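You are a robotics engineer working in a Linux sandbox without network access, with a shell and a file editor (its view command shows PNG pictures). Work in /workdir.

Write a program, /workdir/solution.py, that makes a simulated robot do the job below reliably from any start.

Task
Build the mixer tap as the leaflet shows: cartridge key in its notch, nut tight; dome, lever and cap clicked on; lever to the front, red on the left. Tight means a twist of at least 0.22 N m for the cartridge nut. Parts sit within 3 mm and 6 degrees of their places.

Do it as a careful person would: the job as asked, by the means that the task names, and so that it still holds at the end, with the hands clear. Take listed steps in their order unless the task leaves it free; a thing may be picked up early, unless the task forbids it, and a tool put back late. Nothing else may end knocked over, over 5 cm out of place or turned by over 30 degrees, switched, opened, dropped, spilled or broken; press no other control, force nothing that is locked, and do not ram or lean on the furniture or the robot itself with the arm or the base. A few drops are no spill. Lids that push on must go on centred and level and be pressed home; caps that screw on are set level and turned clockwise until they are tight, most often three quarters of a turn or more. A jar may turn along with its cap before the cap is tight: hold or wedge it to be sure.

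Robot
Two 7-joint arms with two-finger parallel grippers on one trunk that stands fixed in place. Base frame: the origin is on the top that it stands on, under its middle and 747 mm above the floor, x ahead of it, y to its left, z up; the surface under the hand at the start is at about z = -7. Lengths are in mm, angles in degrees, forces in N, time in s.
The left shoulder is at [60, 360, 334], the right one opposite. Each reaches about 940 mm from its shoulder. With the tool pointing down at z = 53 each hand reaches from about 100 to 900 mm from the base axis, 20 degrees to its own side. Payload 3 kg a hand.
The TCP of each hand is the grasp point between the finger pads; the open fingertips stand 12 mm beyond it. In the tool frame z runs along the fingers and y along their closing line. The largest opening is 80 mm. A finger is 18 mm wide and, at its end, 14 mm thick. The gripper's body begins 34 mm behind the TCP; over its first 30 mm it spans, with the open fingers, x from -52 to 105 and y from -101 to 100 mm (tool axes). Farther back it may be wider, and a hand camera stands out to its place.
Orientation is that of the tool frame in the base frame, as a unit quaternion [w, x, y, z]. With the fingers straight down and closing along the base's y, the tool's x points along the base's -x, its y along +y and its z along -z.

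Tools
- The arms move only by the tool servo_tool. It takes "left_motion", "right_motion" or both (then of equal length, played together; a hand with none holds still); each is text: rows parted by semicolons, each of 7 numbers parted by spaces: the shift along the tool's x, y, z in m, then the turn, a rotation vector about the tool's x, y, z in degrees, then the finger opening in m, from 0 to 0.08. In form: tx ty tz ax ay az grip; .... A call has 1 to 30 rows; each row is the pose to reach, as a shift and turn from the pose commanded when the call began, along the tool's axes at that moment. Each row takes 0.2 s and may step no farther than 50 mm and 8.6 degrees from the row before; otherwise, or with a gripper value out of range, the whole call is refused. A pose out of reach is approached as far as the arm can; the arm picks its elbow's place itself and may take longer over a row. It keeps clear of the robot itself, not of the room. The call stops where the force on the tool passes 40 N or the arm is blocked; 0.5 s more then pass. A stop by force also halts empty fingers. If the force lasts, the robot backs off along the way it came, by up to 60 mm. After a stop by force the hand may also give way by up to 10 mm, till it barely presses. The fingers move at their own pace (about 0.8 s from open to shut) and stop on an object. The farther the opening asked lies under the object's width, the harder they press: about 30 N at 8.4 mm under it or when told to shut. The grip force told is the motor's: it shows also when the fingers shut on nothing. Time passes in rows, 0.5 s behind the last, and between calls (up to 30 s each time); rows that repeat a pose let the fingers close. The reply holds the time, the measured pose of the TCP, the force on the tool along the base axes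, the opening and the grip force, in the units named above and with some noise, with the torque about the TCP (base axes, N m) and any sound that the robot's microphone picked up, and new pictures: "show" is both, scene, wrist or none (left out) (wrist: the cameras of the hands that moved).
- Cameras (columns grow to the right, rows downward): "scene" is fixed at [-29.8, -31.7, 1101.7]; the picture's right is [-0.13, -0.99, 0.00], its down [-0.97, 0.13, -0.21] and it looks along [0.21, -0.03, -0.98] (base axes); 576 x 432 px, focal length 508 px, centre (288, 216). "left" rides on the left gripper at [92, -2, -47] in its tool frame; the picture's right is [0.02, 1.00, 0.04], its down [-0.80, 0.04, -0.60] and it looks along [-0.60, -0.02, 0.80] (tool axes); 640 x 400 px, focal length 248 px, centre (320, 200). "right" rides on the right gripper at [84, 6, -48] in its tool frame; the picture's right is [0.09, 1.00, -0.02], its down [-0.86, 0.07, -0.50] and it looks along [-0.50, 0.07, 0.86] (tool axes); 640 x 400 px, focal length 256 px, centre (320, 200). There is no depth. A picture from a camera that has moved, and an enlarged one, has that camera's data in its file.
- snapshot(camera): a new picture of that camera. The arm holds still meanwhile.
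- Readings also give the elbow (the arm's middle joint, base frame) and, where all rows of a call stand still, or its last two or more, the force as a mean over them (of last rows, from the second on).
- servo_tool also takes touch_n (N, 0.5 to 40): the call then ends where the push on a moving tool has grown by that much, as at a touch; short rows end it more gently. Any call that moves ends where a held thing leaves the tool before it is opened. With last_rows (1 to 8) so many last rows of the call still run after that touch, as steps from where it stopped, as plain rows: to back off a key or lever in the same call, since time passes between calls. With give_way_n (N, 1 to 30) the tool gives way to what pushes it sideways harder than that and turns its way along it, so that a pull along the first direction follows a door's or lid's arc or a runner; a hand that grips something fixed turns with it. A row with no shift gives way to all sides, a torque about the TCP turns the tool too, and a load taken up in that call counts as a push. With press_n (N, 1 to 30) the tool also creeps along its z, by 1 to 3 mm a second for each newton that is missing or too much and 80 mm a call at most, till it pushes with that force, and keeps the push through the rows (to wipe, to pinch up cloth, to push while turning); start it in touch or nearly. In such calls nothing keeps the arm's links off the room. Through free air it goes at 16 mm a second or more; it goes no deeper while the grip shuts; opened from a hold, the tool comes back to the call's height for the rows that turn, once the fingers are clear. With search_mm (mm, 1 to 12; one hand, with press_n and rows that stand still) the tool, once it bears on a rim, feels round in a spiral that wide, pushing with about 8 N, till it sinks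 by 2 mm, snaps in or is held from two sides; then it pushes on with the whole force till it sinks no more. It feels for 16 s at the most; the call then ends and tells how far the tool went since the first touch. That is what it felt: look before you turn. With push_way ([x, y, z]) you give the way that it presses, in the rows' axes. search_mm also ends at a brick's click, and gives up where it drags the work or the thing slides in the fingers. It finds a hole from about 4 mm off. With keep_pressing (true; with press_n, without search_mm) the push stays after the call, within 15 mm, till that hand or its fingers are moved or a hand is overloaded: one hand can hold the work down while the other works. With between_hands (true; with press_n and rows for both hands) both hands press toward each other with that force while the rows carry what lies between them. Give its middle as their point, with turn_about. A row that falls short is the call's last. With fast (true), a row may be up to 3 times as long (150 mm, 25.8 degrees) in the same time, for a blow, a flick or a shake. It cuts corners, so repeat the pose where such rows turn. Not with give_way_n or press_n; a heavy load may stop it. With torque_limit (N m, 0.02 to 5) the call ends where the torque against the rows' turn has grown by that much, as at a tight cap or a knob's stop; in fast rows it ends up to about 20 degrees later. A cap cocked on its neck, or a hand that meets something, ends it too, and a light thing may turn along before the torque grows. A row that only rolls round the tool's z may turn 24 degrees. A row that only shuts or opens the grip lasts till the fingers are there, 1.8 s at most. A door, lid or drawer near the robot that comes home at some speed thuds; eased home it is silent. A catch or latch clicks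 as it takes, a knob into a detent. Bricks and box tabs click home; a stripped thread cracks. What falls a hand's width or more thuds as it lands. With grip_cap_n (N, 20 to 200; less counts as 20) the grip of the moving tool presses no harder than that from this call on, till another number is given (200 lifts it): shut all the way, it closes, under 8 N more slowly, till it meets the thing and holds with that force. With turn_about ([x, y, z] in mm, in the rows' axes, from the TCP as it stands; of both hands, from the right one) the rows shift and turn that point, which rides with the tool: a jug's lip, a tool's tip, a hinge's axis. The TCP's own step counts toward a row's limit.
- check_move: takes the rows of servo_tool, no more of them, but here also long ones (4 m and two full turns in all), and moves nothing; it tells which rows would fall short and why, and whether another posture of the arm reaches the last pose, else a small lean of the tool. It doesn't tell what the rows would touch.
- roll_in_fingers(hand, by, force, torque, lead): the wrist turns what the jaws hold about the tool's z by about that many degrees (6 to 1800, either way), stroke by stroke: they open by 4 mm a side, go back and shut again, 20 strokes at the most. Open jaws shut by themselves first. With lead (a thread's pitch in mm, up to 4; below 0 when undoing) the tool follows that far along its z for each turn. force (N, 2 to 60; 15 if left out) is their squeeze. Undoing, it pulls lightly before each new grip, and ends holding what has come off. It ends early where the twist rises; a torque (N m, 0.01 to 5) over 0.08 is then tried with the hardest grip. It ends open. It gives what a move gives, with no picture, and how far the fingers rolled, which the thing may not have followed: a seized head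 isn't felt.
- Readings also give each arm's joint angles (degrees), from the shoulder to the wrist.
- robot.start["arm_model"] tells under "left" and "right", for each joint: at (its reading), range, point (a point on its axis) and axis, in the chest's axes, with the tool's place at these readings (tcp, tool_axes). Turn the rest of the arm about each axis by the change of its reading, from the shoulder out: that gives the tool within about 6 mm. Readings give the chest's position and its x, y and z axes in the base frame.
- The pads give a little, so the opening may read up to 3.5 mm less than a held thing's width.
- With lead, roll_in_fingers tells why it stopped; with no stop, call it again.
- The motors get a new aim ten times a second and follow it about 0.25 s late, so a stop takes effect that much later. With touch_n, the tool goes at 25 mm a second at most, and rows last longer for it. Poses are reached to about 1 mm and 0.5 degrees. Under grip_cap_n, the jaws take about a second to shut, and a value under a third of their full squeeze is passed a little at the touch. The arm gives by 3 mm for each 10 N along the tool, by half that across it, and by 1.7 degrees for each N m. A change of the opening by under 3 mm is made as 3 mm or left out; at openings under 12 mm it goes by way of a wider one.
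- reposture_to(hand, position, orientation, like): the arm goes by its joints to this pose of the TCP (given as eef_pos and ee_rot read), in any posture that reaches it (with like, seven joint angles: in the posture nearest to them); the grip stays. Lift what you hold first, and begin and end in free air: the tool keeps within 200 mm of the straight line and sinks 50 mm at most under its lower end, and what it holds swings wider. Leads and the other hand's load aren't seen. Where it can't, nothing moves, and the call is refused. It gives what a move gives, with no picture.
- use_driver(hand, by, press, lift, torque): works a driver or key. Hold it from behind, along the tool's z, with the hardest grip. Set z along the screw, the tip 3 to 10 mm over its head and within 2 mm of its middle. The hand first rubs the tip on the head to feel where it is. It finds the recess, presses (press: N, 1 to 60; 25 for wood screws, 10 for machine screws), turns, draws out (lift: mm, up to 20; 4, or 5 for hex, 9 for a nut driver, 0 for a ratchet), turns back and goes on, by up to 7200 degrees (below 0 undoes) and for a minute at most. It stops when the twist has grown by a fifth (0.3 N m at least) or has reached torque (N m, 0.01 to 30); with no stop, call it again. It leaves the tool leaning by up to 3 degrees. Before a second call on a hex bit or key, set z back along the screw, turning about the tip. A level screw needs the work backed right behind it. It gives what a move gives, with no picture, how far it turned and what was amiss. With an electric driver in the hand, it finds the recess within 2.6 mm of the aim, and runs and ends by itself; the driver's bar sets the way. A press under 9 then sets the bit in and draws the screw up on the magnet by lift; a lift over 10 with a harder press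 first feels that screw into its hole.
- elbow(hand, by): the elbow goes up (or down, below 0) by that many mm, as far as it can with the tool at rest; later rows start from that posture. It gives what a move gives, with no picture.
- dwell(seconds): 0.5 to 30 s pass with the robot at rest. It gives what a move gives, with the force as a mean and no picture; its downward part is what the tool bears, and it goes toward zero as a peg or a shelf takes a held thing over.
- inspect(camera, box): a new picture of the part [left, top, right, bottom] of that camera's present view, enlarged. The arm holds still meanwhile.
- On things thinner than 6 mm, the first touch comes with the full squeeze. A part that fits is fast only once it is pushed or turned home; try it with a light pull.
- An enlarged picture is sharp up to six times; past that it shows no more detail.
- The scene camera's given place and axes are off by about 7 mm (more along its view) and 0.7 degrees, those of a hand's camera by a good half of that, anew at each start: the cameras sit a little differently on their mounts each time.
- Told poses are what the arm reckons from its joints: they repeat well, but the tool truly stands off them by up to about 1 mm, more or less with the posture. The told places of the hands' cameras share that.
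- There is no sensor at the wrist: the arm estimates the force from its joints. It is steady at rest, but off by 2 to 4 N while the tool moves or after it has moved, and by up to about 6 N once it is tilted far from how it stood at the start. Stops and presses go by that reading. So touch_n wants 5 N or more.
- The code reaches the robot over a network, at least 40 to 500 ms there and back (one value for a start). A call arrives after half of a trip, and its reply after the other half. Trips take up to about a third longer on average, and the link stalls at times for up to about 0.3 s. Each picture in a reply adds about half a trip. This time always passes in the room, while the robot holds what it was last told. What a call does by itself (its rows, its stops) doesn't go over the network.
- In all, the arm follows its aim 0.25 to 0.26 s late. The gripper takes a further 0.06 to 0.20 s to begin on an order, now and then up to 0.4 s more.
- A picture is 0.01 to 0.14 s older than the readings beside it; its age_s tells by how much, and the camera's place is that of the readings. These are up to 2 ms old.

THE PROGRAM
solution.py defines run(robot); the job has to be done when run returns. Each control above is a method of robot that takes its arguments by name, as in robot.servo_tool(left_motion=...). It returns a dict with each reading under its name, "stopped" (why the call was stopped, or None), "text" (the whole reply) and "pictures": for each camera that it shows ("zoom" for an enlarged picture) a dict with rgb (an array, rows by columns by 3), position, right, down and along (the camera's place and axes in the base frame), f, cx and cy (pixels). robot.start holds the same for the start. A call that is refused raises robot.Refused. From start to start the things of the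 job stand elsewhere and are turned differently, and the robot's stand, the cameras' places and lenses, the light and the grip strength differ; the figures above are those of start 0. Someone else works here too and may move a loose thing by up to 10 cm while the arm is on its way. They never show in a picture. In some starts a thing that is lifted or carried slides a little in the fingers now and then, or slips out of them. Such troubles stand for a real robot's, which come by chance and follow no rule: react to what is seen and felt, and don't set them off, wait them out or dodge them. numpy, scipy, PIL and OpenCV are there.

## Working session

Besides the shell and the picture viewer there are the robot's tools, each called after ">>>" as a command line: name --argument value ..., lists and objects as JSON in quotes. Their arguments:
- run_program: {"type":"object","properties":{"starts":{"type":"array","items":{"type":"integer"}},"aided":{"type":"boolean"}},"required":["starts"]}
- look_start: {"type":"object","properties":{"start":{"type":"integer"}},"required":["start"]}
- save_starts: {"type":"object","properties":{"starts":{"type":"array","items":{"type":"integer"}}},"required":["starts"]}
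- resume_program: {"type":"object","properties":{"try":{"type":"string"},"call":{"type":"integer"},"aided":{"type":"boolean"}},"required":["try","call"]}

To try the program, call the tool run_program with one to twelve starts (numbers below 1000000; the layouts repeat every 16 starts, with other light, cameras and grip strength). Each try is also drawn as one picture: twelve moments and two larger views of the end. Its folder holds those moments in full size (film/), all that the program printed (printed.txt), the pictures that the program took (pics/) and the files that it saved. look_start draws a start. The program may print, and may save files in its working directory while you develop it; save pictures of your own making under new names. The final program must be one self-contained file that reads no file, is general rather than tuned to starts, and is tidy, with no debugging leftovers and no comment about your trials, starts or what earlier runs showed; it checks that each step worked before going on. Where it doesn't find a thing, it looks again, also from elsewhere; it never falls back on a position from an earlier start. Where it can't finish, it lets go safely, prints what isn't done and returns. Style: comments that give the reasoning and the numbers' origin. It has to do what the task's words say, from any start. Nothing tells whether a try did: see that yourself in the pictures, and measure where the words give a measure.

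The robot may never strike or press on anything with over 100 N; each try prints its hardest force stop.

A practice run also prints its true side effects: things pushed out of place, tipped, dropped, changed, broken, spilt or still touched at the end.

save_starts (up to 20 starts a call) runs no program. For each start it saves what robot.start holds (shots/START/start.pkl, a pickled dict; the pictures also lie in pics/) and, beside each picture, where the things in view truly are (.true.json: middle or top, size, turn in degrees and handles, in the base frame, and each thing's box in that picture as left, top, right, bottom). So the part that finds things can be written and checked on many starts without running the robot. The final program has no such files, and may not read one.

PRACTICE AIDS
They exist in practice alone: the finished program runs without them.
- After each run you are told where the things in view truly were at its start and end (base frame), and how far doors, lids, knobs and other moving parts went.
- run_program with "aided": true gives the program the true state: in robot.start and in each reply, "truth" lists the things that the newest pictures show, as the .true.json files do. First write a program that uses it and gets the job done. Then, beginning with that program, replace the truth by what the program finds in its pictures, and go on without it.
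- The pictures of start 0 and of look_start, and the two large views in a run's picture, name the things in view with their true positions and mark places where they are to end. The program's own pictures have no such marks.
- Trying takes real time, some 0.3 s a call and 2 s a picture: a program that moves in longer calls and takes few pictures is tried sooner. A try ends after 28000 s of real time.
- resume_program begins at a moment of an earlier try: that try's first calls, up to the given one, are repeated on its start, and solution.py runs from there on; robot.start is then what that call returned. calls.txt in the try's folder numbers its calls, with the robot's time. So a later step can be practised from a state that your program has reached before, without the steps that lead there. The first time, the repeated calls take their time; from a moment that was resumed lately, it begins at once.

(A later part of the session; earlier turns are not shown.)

View /workdir/dev/m.png

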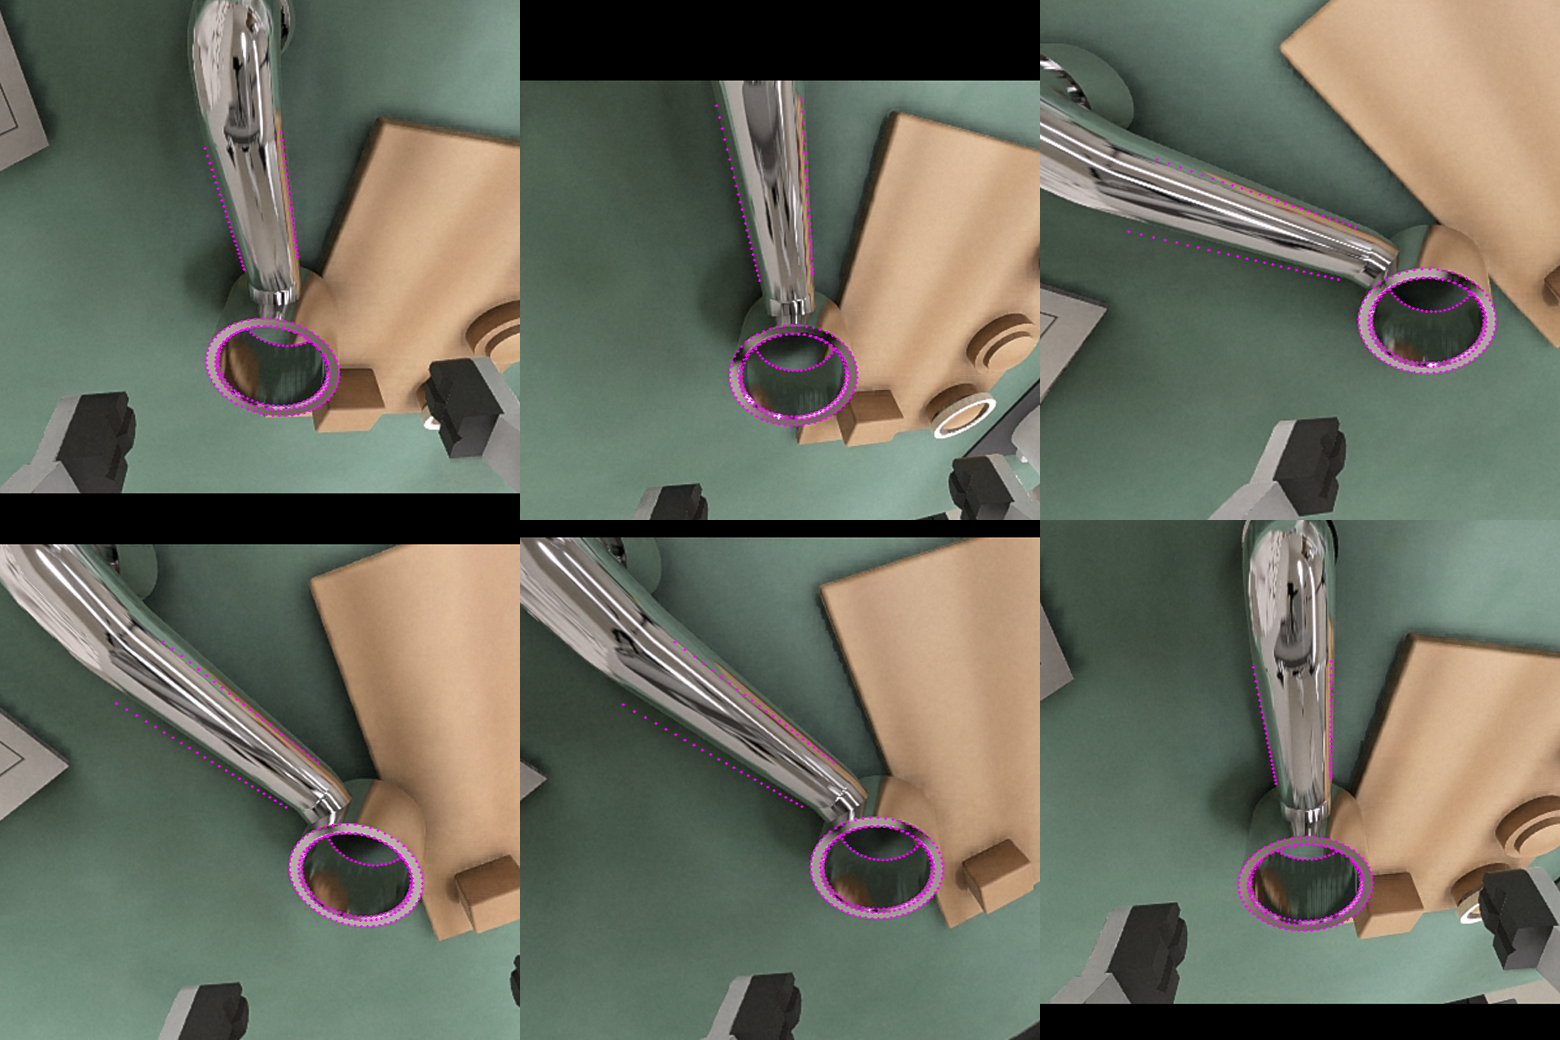

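```bash
cd /workdir && ls && wc -l src/* dev/*.py && cat src/1_head.py src/2_shapes.py
```

```text
dev
pics
runs
shots
solution.py
src
start0
    81 src/1_head.py
   126 src/2_shapes.py
   337 src/3_vision.py
   230 src/4_survey.py
   187 src/5_arm.py
   316 src/6_job.py
    29 dev/ba.py
    22 dev/body1.py
     5 dev/build.py
    18 dev/data.py
    35 dev/geo2.py
     6 dev/guard.py
    41 dev/lib0.py
    28 dev/mkdata.py
    14 dev/mont.py
    11 dev/notch.py
    23 dev/padgeo.py
    48 dev/prof.py
    47 dev/rec.py
    14 dev/show.py
  1275 dev/sol.py
    15 dev/t_det.py
    28 dev/t_pad.py
    24 dev/t_pad2.py
    55 dev/vis0.py
    29 dev/x1.py
    11 dev/x2.py
    15 dev/x_survey.py
  3070 total
"""Builds the mixer tap of the leaflet with a two-armed robot.

Each hand first calibrates its camera on its own finger pads. The table is then surveyed from
above, and the nine parts are fitted in the leaflet's order. Every part is measured by matching
a model of its edges to close pictures: before the grip, in the hand, and again in its seat.

Lengths are in mm, angles in degrees, forces in N. Poses are 4 x 4 matrices in the base frame.
"""
import functools
import itertools
import re
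from dataclasses import dataclass, field

import cv2
import numpy as np
from scipy.ndimage import maximum_filter1d
from scipy.spatial.transform import Rotation


# --------------------------------------------------------------------------------------------
# Poses
# --------------------------------------------------------------------------------------------

def shift(x=0.0, y=0.0, z=0.0):
    pose = np.eye(4)
    pose[:3, 3] = x, y, z
    return pose


def turn(x=0.0, y=0.0, z=0.0):
    """The turn by a rotation vector."""
    pose = np.eye(4)
    pose[:3, :3] = cv2.Rodrigues(np.radians([float(x), float(y), float(z)]))[0]
    return pose


def placed(pose, position):
    """The same orientation at another position."""
    pose = pose.copy()
    pose[:3, 3] = position
    return pose


def inverse(pose):
    return np.linalg.inv(pose)


def apply(pose, points):
    return np.asarray(points, float) @ pose[:3, :3].T + pose[:3, 3]


def rotation_vector(pose):
    return Rotation.from_matrix(pose[:3, :3]).as_rotvec(degrees=True)


def unit(vectors):
    return vectors / (np.linalg.norm(vectors, axis=-1, keepdims=True) + 1e-12)


def heading(vector):
    return float(np.degrees(np.arctan2(vector[1], vector[0])))


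def wrap(angle):
    return (angle + 180.0) % 360.0 - 180.0


def lean(pose):
    """The angle between a pose's z axis and the vertical."""
    return float(np.degrees(np.arccos(np.clip(pose[2, 2], -1.0, 1.0))))


def gap(a, b):
    """The distance between two poses as seen from above."""
    return float(np.linalg.norm(a[:2, 3] - b[:2, 3]))


class Trouble(Exception):
    """A step didn't work out; it may be tried again."""


# --------------------------------------------------------------------------------------------
# The parts' shapes
# --------------------------------------------------------------------------------------------

def around(radius, z, count=16, start=0.0, end=360.0):
    """Points on a level arc."""
    angles = np.radians(start + (np.arange(count) + 0.5) * (end - start) / count)
    return np.c_[radius * np.cos(angles), radius * np.sin(angles), np.full(count, float(z))]


def between(a, b, count=8):
    return np.linspace(np.array(a, float), np.array(b, float), count)


def mirrored(*lines):
    """Lines together with their images across the plane y = 0."""
    return [(np.multiply(a, (1, s, 1)), np.multiply(b, (1, s, 1)))
            for a, b in lines for s in (1, -1)]


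@dataclass
class Shape:
    """What shows of a part. Its origin is the middle of its main top face, z is its axis and x
    points to its one-sided feature (notch, tube, key, handle, red half).

    The sizes were triangulated from close pictures. All parts of a kit share one scale, which
    is measured on the tap's body.
    """
    height: float                                  # from its foot up to the origin
    circles: list                                  # edges: (radius, z), the two plainest first
    solids: list                                   # (inner radius, outer radius, bottom, top)
    colours: list                                  # (name, points), the same all round
    lines: list = field(default_factory=list)      # straight edges: (end, end)
    rods: list = field(default_factory=list)       # cylinders seen in outline: (end, end, radius)
    marks: list = field(default_factory=list)      # (name, points) that tell where x points
    limb: list = field(default_factory=list)       # balls (middle, radius) round what sticks out


SHAPES = {
    'base': Shape(
        height=31.0,
        circles=[],
        solids=[(0, 21.0, 0.0, 65.0)],
        colours=[('white', around(36.0, 0.0))],
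        lines=mirrored(((46.5, 5, -1), (46.5, 65, -1)), ((-46.5, 5, -1), (-46.5, 65, -1)),
                       ((-40, 71.5, -1), (40, 71.5, -1))),
        marks=[('white', np.r_[between((-38, 64, 0), (38, 64, 0)), between((-38, -64, 0), (38, -64, 0))])]),
    'body': Shape(
        height=96.3,
        circles=[(20.7, -1.0), (17.7, -1.1), (20.0, 0.0), (18.8, 0.0)],
        solids=[(17.7, 20.7, -60.0, -0.5)],
        colours=[('reddish', around(12.0, 0.0)), ('reddish', around(19.3, 0.0)),
                 ('white', around(36.0, -65.0))],
        lines=mirrored(((17.4, 3.5, -1.5), (17.4, 3.5, -11.0)),
                       ((18.3, 3.5, 0.0), (19.9, 3.5, 0.0))),
        rods=[((0, 0, -3), (0, 0, -55), 20.7)]),
    'ring': Shape(
        height=6.2,
        circles=[(25.7, 0.0), (21.15, -1.1), (25.7, -6.2), (21.15, -5.1)],
        solids=[(21.15, 25.7, -6.2, 0.0)],
        colours=[('white', around(23.7, 0.0)), ('lit', around(8.0, 0.0)),
                 ('ground', around(32.0, -6.0))]),
    'spout': Shape(
        height=35.5,
        circles=[(25.65, 0.0), (21.2, -1.2), (22.05, 0.0), (21.15, -34.3)],
        solids=[(21.15, 25.65, -35.5, 0.0)],
        colours=[('other', around(23.8, 0.0)), ('ground', around(32.0, 0.0)),
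                 ('ground', around(15.0, 0.0))],
        rods=[((38, 0, -16.9), (92, 0, 5.8), 8.8)],
        marks=[('grey', between((40, 0, -14), (72, 0, -1))), ('grey', between((78, 0, 2), (110, 0, 10))),
               ('ground', np.r_[between((45, 15, -14), (110, 15, 8)),
                                between((45, -15, -14), (110, -15, 8))])],
        limb=[((35, 0, -18), 11), ((50, 0, -12), 11), ((65, 0, -6), 11), ((80, 0, 1), 11),
              ((95, 0, 7), 11), ((110, 0, 6), 12), ((121, 0, -2), 12), ((122, 0, -12), 12)]),
    'cartridge': Shape(
        height=33.8,
        circles=[(17.3, 0.0), (11.4, 12.8), (17.45, -21.3), (17.45, -26.7), (17.2, -33.3)],
        solids=[(0, 17.3, -33.8, 0.0), (0, 11.4, 0.0, 12.8), (0, 6.0, 12.8, 30.0)],
        colours=[('blue', around(14.6, 0.0)), ('white', around(9.0, 12.8))],
        lines=mirrored(((15.9, 2.6, 0), (20.3, 2.6, 0)), ((20.7, 0.2, 0), (20.7, 2.2, 0)),
                       ((15.5, 0.2, 0), (15.5, 2.2, 0))),
        rods=[((0, 0, -2), (0, 0, -31), 17.3)],
        marks=[('warm', around(1.3, 0.0, 6) + (18.1, 0, 0))]),
    'nut': Shape(
        height=17.7,
        circles=[(23.3, 0.0), (12.15, -1.2), (12.95, 0.0), (12.15, -3.0), (23.3, -17.7)],
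        solids=[(12.15, 23.3, -3.0, 0.0), (21.0, 23.3, -17.7, -2.0)],
        colours=[('reddish', around(15.0, 0.0)), ('reddish', around(21.0, 0.0)),
                 ('ground', around(31.0, -17.0))]),
    'stop': Shape(
        height=7.8,
        circles=[(16.3, 0.0), (11.8, -0.9), (12.6, 0.0), (16.3, -7.8), (11.8, -6.8)],
        solids=[(11.8, 16.3, -7.8, 0.0)],
        colours=[('red', around(14.3, 0.0))]),
    'dome': Shape(
        height=27.3,
        circles=[(17.1, 0.0), (17.1, -10.0), (26.6, -27.3)],
        solids=[(17.1, 21.5, -10.0, 0.0), (21.0, 25.0, -10.0, -4.0), (23.6, 26.6, -27.3, -8.0)],
        colours=[('grey', around(19.5, -0.5)), ('ground', around(34.0, -27.0))],
        rods=[((0, 0, -11), (0, 0, -26), 26.6)]),
    'lever': Shape(
        height=27.1,
        circles=[(19.2, 0.0), (9.2, -0.8), (10.2, 0.0), (22.7, -4.0)],
        solids=[(9.2, 19.2, -8.0, 0.0), (9.2, 22.7, -27.1, -4.0)],
        colours=[('grey', around(14.5, 0.0)), ('ground', around(31.0, -27.0, 12, 50, 310))],
        lines=mirrored(((28, 11.35, -3.1), (82, 8.5, 3.5)), ((87.9, 0.5, 3.5), (87.9, 5, 3.5))),
        marks=[('grey', between((30, 4, -2), (82, 4, 4))),
               ('grey', between((30, -4, -2), (82, -4, 4)))],
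        limb=[((32, 0, -4), 12), ((48, 0, -2), 11.5), ((64, 0, 0), 11), ((79, 0, 1), 10.5)]),
    'cap': Shape(
        height=13.0,
        circles=[(7.6, 0.0), (8.6, -0.3), (8.8, -12.2)],
        solids=[(0, 8.8, -13.0, 0.0)],
        colours=[('other', around(4.5, 0.0)), ('ground', around(15.0, -13.0))],
        lines=mirrored(((0, 0.4, 0), (0, 6.8, 0))),
        rods=[((0, 0, -1.5), (0, 0, -11.5), 8.8)],
        marks=[('reddish', around(4.5, 0.0, 12, -85, 85)), ('bluish', around(4.5, 0.0, 12, 95, 265))]),
}

# A finger pad's plainest edges in the tool frame, with y counted from its gripping face: its
# two seams with the light finger, its upper rear edge, and the outline of its rounded tip.
PAD_EDGES = [((8.75, 9.42, -4.0), (8.75, 9.42, 8.5)), ((-7.5, 8.03, -5.5), (7.5, 8.03, -5.5)),
             ((-8.75, 0.8, -5.13), (-8.75, 7.4, -5.13)), ((7.7, 1.5, 10.96), (7.7, 8.6, 10.96))]
TIP = 12.0  # the fingertips beyond the TCP
```

```bash
cd /workdir && cat src/3_vision.py
```

```text
# --------------------------------------------------------------------------------------------
# Pictures, and matching shapes to them
# --------------------------------------------------------------------------------------------

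def ramp(value, low, high):
    return np.clip((value - low) / (high - low), 0.0, 1.0)


def sample(image, pixels):
    """An image's values between its pixels; zero outside of it."""
    flat = pixels.reshape(-1, 2).astype(np.float32)
    table = np.resize(flat, (-(-len(flat) // 512), 512, 2))  # remap wants short rows
    values = cv2.remap(image, table, None, cv2.INTER_LINEAR).reshape(table.size // 2, -1)
    return values[:len(flat)].reshape(*pixels.shape[:-1], values.shape[1])


def slopes_of(image):
    return [cv2.Sobel(image, -1, *order, scale=1 / 8) for order in ((1, 0), (0, 1))]


def chroma(rgb):
    """Red and blue against green, as logarithms: shade and exposure hardly change them."""
    return np.log((rgb[..., ::2] + 8.0) / (rgb[..., 1:2] + 8.0))


class View:
    """A picture from a hand's camera, with the poses of the camera and of the fingers."""

    def __init__(self, rgb, focal, centre, camera, tool, opening, palette):
        self.image = cv2.GaussianBlur(rgb.astype(np.float32), (0, 0), 0.9)
        self.size = np.array(rgb.shape[1::-1])
        self.focal, self.centre = focal, np.array(centre) - 0.5
        self.camera, self.eye = camera, camera[:3, 3]
        self.tool, self.opening, self.palette = tool, opening, palette
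        self.slopes = slopes_of(self.image)
        self.kept = {}

    def grain(self, blur):
        if blur not in self.kept:
            self.kept[blur] = grain(*self.slopes, blur)
        return self.kept[blur]

    def painted(self, name):
        """How well each pixel has that colour, from 0 to 1."""
        if name not in self.kept:
            self.kept[name] = (255 * self.palette.rate(name, self.image)).astype(np.uint8)
        return self.kept[name] / np.float32(255)

    def seen_from(self, camera):
        self.camera, self.eye = camera, camera[:3, 3]
        return self

    def project(self, points):
        local = (points - self.eye) @ self.camera[:3, :3]
        return self.centre + self.focal * local[..., :2] / np.maximum(local[..., 2:], 1.0)

    def pixel_size(self, point):
        return max((point - self.eye) @ self.camera[:3, 2], 1.0) / self.focal

    def on_level(self, points, z):
        """Where the lines of sight through these points meet a level plane."""
        rays = points - self.eye
        return self.eye + rays * (z - self.eye[2]) / rays[..., 2:]

    def trace(self, points, tangents):
        """The pixels of points on edges, and the normals of the edges there."""
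        pixels = self.project(points)
        along = unit(self.project(points + 0.01 * tangents) - pixels)
        return pixels, along[..., ::-1] * (1, -1)

    def covers(self, points):
        pixels = self.project(points)
        return np.all((pixels > 3) & (pixels < self.size - 4), axis=-1)

    def shows(self, points):
        """Which points lie in the picture and not behind a finger."""
        inside = self.covers(points)
        local, eye = apply(inverse(self.tool), points), apply(inverse(self.tool), self.eye)
        for x in (-9.5, -5.0, 0.0, 5.0, 9.5):
            part = (x - eye[0]) / (local[..., :1] - eye[0] + 1e-9)
            crossing = eye + part * (local - eye)
            y, z = abs(crossing[..., 1]) - self.opening / 2, crossing[..., 2]
            slant = np.clip(-0.65 * (z + 6), 0, 12)  # above the pad the finger bends outward
            finger = np.where(z > -6.3, (y > -1) & (y < 15), (y > 6.5) & (y < 17 + slant))
            inside &= ~(finger & (z < TIP + 1) & (part[..., 0] > 0) & (part[..., 0] < 1.01))
        return inside

    def clear(self):
        """The pixels that look past the fingers."""
        pixels = np.mgrid[1.5:self.size[0]:4, 1.5:self.size[1]:4].T
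        rays = np.dstack([(pixels - self.centre) / self.focal, np.ones(pixels.shape[:2])])
        return cv2.resize(self.shows(apply(self.camera, 500 * rays)).astype(np.float32), self.size)

    def colour(self, name, points):
        """How well the colours at these points fit a name, from 0 to 1."""
        return self.palette.rate(name, sample(self.image, self.project(points)))


class Palette:
    """Names for colours under one camera's cast."""

    def __init__(self, view):
        """Takes white from the fingers' light sides, and the top's green from the bulk of it."""
        sides = np.array([(9, side * (view.opening / 2 + 12), z)
                          for side in (1, -1) for z in range(-4, 8)])
        white = sample(view.image, view.project(apply(view.tool, sides)))
        self.white = np.median(chroma(white), axis=0)
        top = np.mgrid[150:450:10, -400:400:10, 0:1].reshape(3, -1).T
        top = sample(view.image, view.project(top[view.shows(top)]))
        self.green = np.median(chroma(top), axis=0) - self.white
        self.brightness = np.median(top[:, 1])

    def rate(self, name, rgb):
        """How well colours fit a name, from 0 to 1."""
        tint = chroma(rgb) - self.white
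        red, blue = np.moveaxis(tint, -1, 0)
        # The top's green deepens in shadows. No part is green, save where chrome mirrors it.
        depth = np.clip(tint @ self.green / (self.green @ self.green), 0.9, 2.0)
        off = np.linalg.norm(tint - depth[..., None] * self.green, axis=-1) / depth
        other = ramp(off / np.linalg.norm(self.green), 0.3, 0.6)
        light = rgb[..., 1] / self.brightness
        warm = ramp(red - blue, 0.12, 0.3) * ramp(red + blue, 0.3, 0.1)  # brass, copper, wood
        return {
            'green': lambda: 1 - other,
            'other': lambda: other,
            'warm': lambda: warm,
            'ground': lambda: np.maximum(1 - other, warm),
            'lit': lambda: np.maximum(1 - other, warm) * ramp(light, 0.5, 0.8),
            'grey': lambda: other * ramp(np.hypot(red, blue), 0.32, 0.2),
            'white': lambda: other * ramp(np.hypot(red, blue), 0.22, 0.12) * ramp(light, 0.55, 0.85),
            'red': lambda: ramp(red, 0.08, 0.3) * ramp(red + blue, 0.03, 0.2),
            'blue': lambda: ramp(blue, 0.03, 0.15) * ramp(red, 0.1, -0.05),
            # Glare leaves little of a colour, but it still tells the redder from the bluer.
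            'reddish': lambda: 0.5 + 0.5 * np.tanh((red - blue) / 0.1),
            'bluish': lambda: 0.5 - 0.5 * np.tanh((red - blue) / 0.1),
        }[name]()


def grain(slope_x, slope_y, blur, floor=2.5):
    """The direction of the edges at each pixel as (cos, sin) of twice its angle, so that light
    to dark and dark to light count alike. Slopes under the floor are taken for noise."""
    xx, yy, xy = (np.einsum('ijk,ijk->ij', a, b) for a, b in
                  ((slope_x, slope_x), (slope_y, slope_y), (slope_x, slope_y)))
    power = xx + yy
    # Dividing by the strongest slope nearby keeps strong edges as narrow as weak ones.
    norm = cv2.dilate(power, np.ones((5, 5), np.uint8)) + np.float32(3 * floor ** 2)
    field_ = np.dstack([(xx - yy) / norm, 2 * xy / norm])
    return cv2.GaussianBlur(field_, (0, 0), blur) * np.float32(np.hypot(1.0, blur / 0.8))


def doubled(normals):
    x, y = normals[..., 0], normals[..., 1]
    return np.stack([x * x - y * y, 2 * x * y], axis=-1)


def along_lines(lines, spacing):
    """Points and tangents along straight edges."""
    points, tangents = [np.zeros((0, 3))], [np.zeros((0, 3))]
    for a, b in lines:
        count = int(np.clip(np.linalg.norm(np.subtract(b, a)) / spacing, 4, 24))
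        points.append(between(a, b, count))
        tangents.append(np.tile(unit(np.subtract(b, a)), (count, 1)))
    return np.vstack(points), np.vstack(tangents)


class Model:
    """A shape at the kit's scale. `screens` are (model, pose) of things that may hide it."""

    def __init__(self, kind, scale, screens=(), round_only=False):
        self.kind, self.shape, self.scale = kind, SHAPES[kind], scale
        self.screens, self.round_only = screens, round_only
        self.height = scale * self.shape.height
        self.radius = scale * max(solid[1] for solid in self.shape.solids)
        self.reach = max([self.radius] + [scale * (ball[0] + r) for ball, r in self.shape.limb])

    def world(self, pose, points):
        return apply(pose, self.scale * np.asarray(points, float))

    def hides(self, pose, eye, points):
        local, eye = (apply(inverse(pose), p) / self.scale for p in (points, eye))
        steps = np.r_[0:12:1.0, 12:70:2.0]
        way = local[:, None] + unit(eye - local)[:, None] * steps[:, None]
        radius, z = np.hypot(way[..., 0], way[..., 1]), way[..., 2]
        hidden = np.zeros(len(points), bool)
        for inner, outer, bottom, top in self.shape.solids:
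            hidden |= np.any((radius > inner + 0.4 * (inner > 0)) & (radius < outer - 0.2)
                             & (z > bottom + 0.1) & (z < top - 0.5), axis=1)
        return hidden

    def visible(self, view, pose, points):
        seen = view.shows(points)
        for model, at in [(self, pose), *self.screens]:
            seen &= ~model.hides(at, view.eye, points)
        return seen

    def straight_edges(self, view, pose):
        """Points and tangents, in the shape's frame, of its lines and of its rods' outlines."""
        eye = apply(inverse(pose), view.eye) / self.scale
        lines = [] if self.round_only else list(self.shape.lines)
        for a, b, radius in self.shape.rods:
            if not (self.round_only and a[0]):
                aside = radius * unit(np.cross(np.subtract(b, a), eye - a))
                lines += [(a + aside, b + aside), (a - aside, b - aside)]
        return along_lines(lines, 1.5)

    def edges(self, view, pose):
        """Points and tangents of the edges that this view shows."""
        points, tangents = ([part] for part in self.straight_edges(view, pose))
        for radius, z in self.shape.circles:
            points.append(around(radius, z, 60))
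            tangents.append(around(1.0, 0.0, 60, 90, 450))
        points = self.world(pose, np.vstack(points))
        seen = self.visible(view, pose, points)
        return points[seen], np.vstack(tangents)[seen] @ pose[:3, :3].T

    def colour_fit(self, view, pose, patches):
        """How well the patches that show have their colours; None if none shows."""
        rates = []
        for name, points in patches:
            points = self.world(pose, points)
            seen = self.visible(view, pose, points)
            if seen.any():
                rates.append(view.colour(name, points[seen]).mean())
        return float(np.prod(0.2 + 0.8 * np.array(rates))) if rates else None


class Pads:
    """The two finger pads as a model, with the tool frame for its own."""

    @staticmethod
    def edges(view, pose):
        out = np.array([0, view.opening / 2, 0])
        points, tangents = along_lines(mirrored(*[(a + out, b + out) for a, b in PAD_EDGES]), 0.6)
        points = apply(pose, points)
        seen = view.covers(points)
        return points[seen], tangents[seen] @ pose[:3, :3].T


def nearest_edges(view, pixels, normals, reach):
    """For each pixel, the offset along its normal to the likeliest edge, and if there is one."""
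    offsets = np.linspace(-reach - 1, reach + 1, 2 * int(np.ceil(2 * reach)) + 5)
    way = pixels[:, None] + offsets[:, None] * normals[:, None]
    slope_x, slope_y = (sample(slope, way) for slope in view.slopes)
    nx, ny = normals[:, None, :1], normals[:, None, 1:]
    across = np.linalg.norm(slope_x * nx + slope_y * ny, axis=-1)
    along = np.linalg.norm(slope_x * ny - slope_y * nx, axis=-1)[:, 1:-1]
    before, here, after = across[:, :-2], across[:, 1:-1], across[:, 2:]
    peaks = (here > before) & (here >= after) & (here > 2.5) & (here > 2 * along)
    merit = peaks * np.sqrt(np.minimum(here, 16)) * np.exp(-(offsets[1:-1] / reach) ** 2)
    best = np.arange(len(pixels)), merit.argmax(axis=1)
    bend = np.minimum(before[best] - 2 * here[best] + after[best], -1e-6)
    finer = np.clip(0.5 * (before[best] - after[best]) / bend, -1, 1) * (offsets[1] - offsets[0])
    return offsets[1:-1][best[1]] + finer, peaks[best] * ramp(here[best], 2.0, 6.0)


def refine(views, model, pose, slack, reaches=(1.4, 0.9, 0.5, 0.35, 0.35), anchor=None,
           axes=np.eye(3)):
    """Moves a model's edges onto the pictures' edges by robust least squares.

    `slack` is how far the pose may be off the anchor, along and about the given axes.
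    Returns the pose and the share of the model's edges that were found in place.
    """
    anchor = pose if anchor is None else anchor
    hold = 1 / np.maximum(slack, 1e-3) ** 2
    share = 0.0
    for reach in reaches:
        off = np.r_[(pose - anchor)[:3, 3] @ axes, rotation_vector(pose @ inverse(anchor)) @ axes]
        matrix, vector = np.diag(hold), -hold * off
        found, count = 0.0, 0
        for view in views:
            points, tangents = model.edges(view, pose)
            if not len(points):
                continue
            size = view.pixel_size(pose[:3, 3])
            pixels, normals = view.trace(points, tangents)
            offsets, trust = nearest_edges(view, pixels, normals, max(reach / size, 1.5))
            motions = [axis + 0 * points for axis in axes.T]
            motions += [np.radians(np.cross(axis, points - pose[:3, 3])) for axis in axes.T]
            slopes = np.stack([np.sum((view.project(points + 0.01 * m) - pixels) * normals, 1)
                               for m in motions], axis=1) * 100
            # Neighbouring points err alike, so each counts as if it were good to 0.4 mm only.
            weights = trust / (1 + (offsets / max(0.4 * reach / size, 0.7)) ** 2) * (size / 0.4) ** 2
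            matrix += slopes.T @ (slopes * weights[:, None])
            vector += slopes.T @ (offsets * weights)
            found += np.sum(trust * (abs(offsets) < max(0.25 / size, 0.8)))
            count += len(points)
        step = axes @ np.linalg.solve(matrix, vector).reshape(2, 3).T
        pose = placed(turn(*step[:, 1]) @ pose, pose[:3, 3] + step[:, 0])
        share = found / max(count, 40)
    return pose, share


def agreement(view, points, tangents, shifts, tolerance):
    """For each shift of some edges, the share of them that runs along edges of the picture."""
    if not len(points):
        return np.zeros(len(shifts))
    blur = np.clip(tolerance / view.pixel_size(points[0]), 0.7, 11)
    seen = sample(view.grain(1.4 ** round(np.log(blur) / np.log(1.4))),
                  view.project(points + shifts[:, None]))
    agree = np.einsum('ijk,jk->ij', seen, doubled(view.trace(points, tangents)[1]))
    return np.minimum(agree, 1.0).sum(axis=1) / max(len(points), 20)


def match(views, model, guesses, span, slack, step=0.8, keep=4, axes=np.eye(3)):
    """The best fit of a model near any of the guessed poses; `span` is how far to look along
    the axes. Returns what `refine` returns."""
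    grids = [np.arange(-(s // step), s // step + 1) * step for s in span]
    shifts = np.stack(np.meshgrid(*grids), -1).reshape(-1, 3) @ axes.T
    scores = np.array([sum(agreement(view, *(part[::2] for part in model.edges(view, guess)),
                                     shifts, step / 2) for view in views) for guess in guesses])
    fits = []
    for _ in range(keep):
        i, j = np.unravel_index(scores.argmax(), scores.shape)
        start = placed(guesses[i], guesses[i][:3, 3] + shifts[j])
        fits.append(refine(views, model, start, slack, anchor=guesses[i], axes=axes))
        scores[i, np.linalg.norm(shifts - shifts[j], axis=1) < 2.5] = -np.inf
    return max(fits, key=lambda fit: fit[1])


def best_turn(views, model, guesses):
    """The guess at which a part's one-sided feature fits best, and how well, from 0 to 1."""
    def merit(pose):
        rates = []
        for view in views:
            colour = model.colour_fit(view, pose, model.shape.marks)
            points, tangents = model.straight_edges(view, pose)
            points = model.world(pose, points)
            seen = model.visible(view, pose, points)
            edges = agreement(view, points[seen], tangents[seen] @ pose[:3, :3].T,
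                              np.zeros((1, 3)), 0.02 * model.reach)[0]
            if colour is not None or seen.any():
                rates.append(edges if colour is None else (colour + edges) / 2)
        return np.mean(rates) if rates else 0.0
    return max(((pose, merit(pose)) for pose in guesses), key=lambda fit: fit[1])
```

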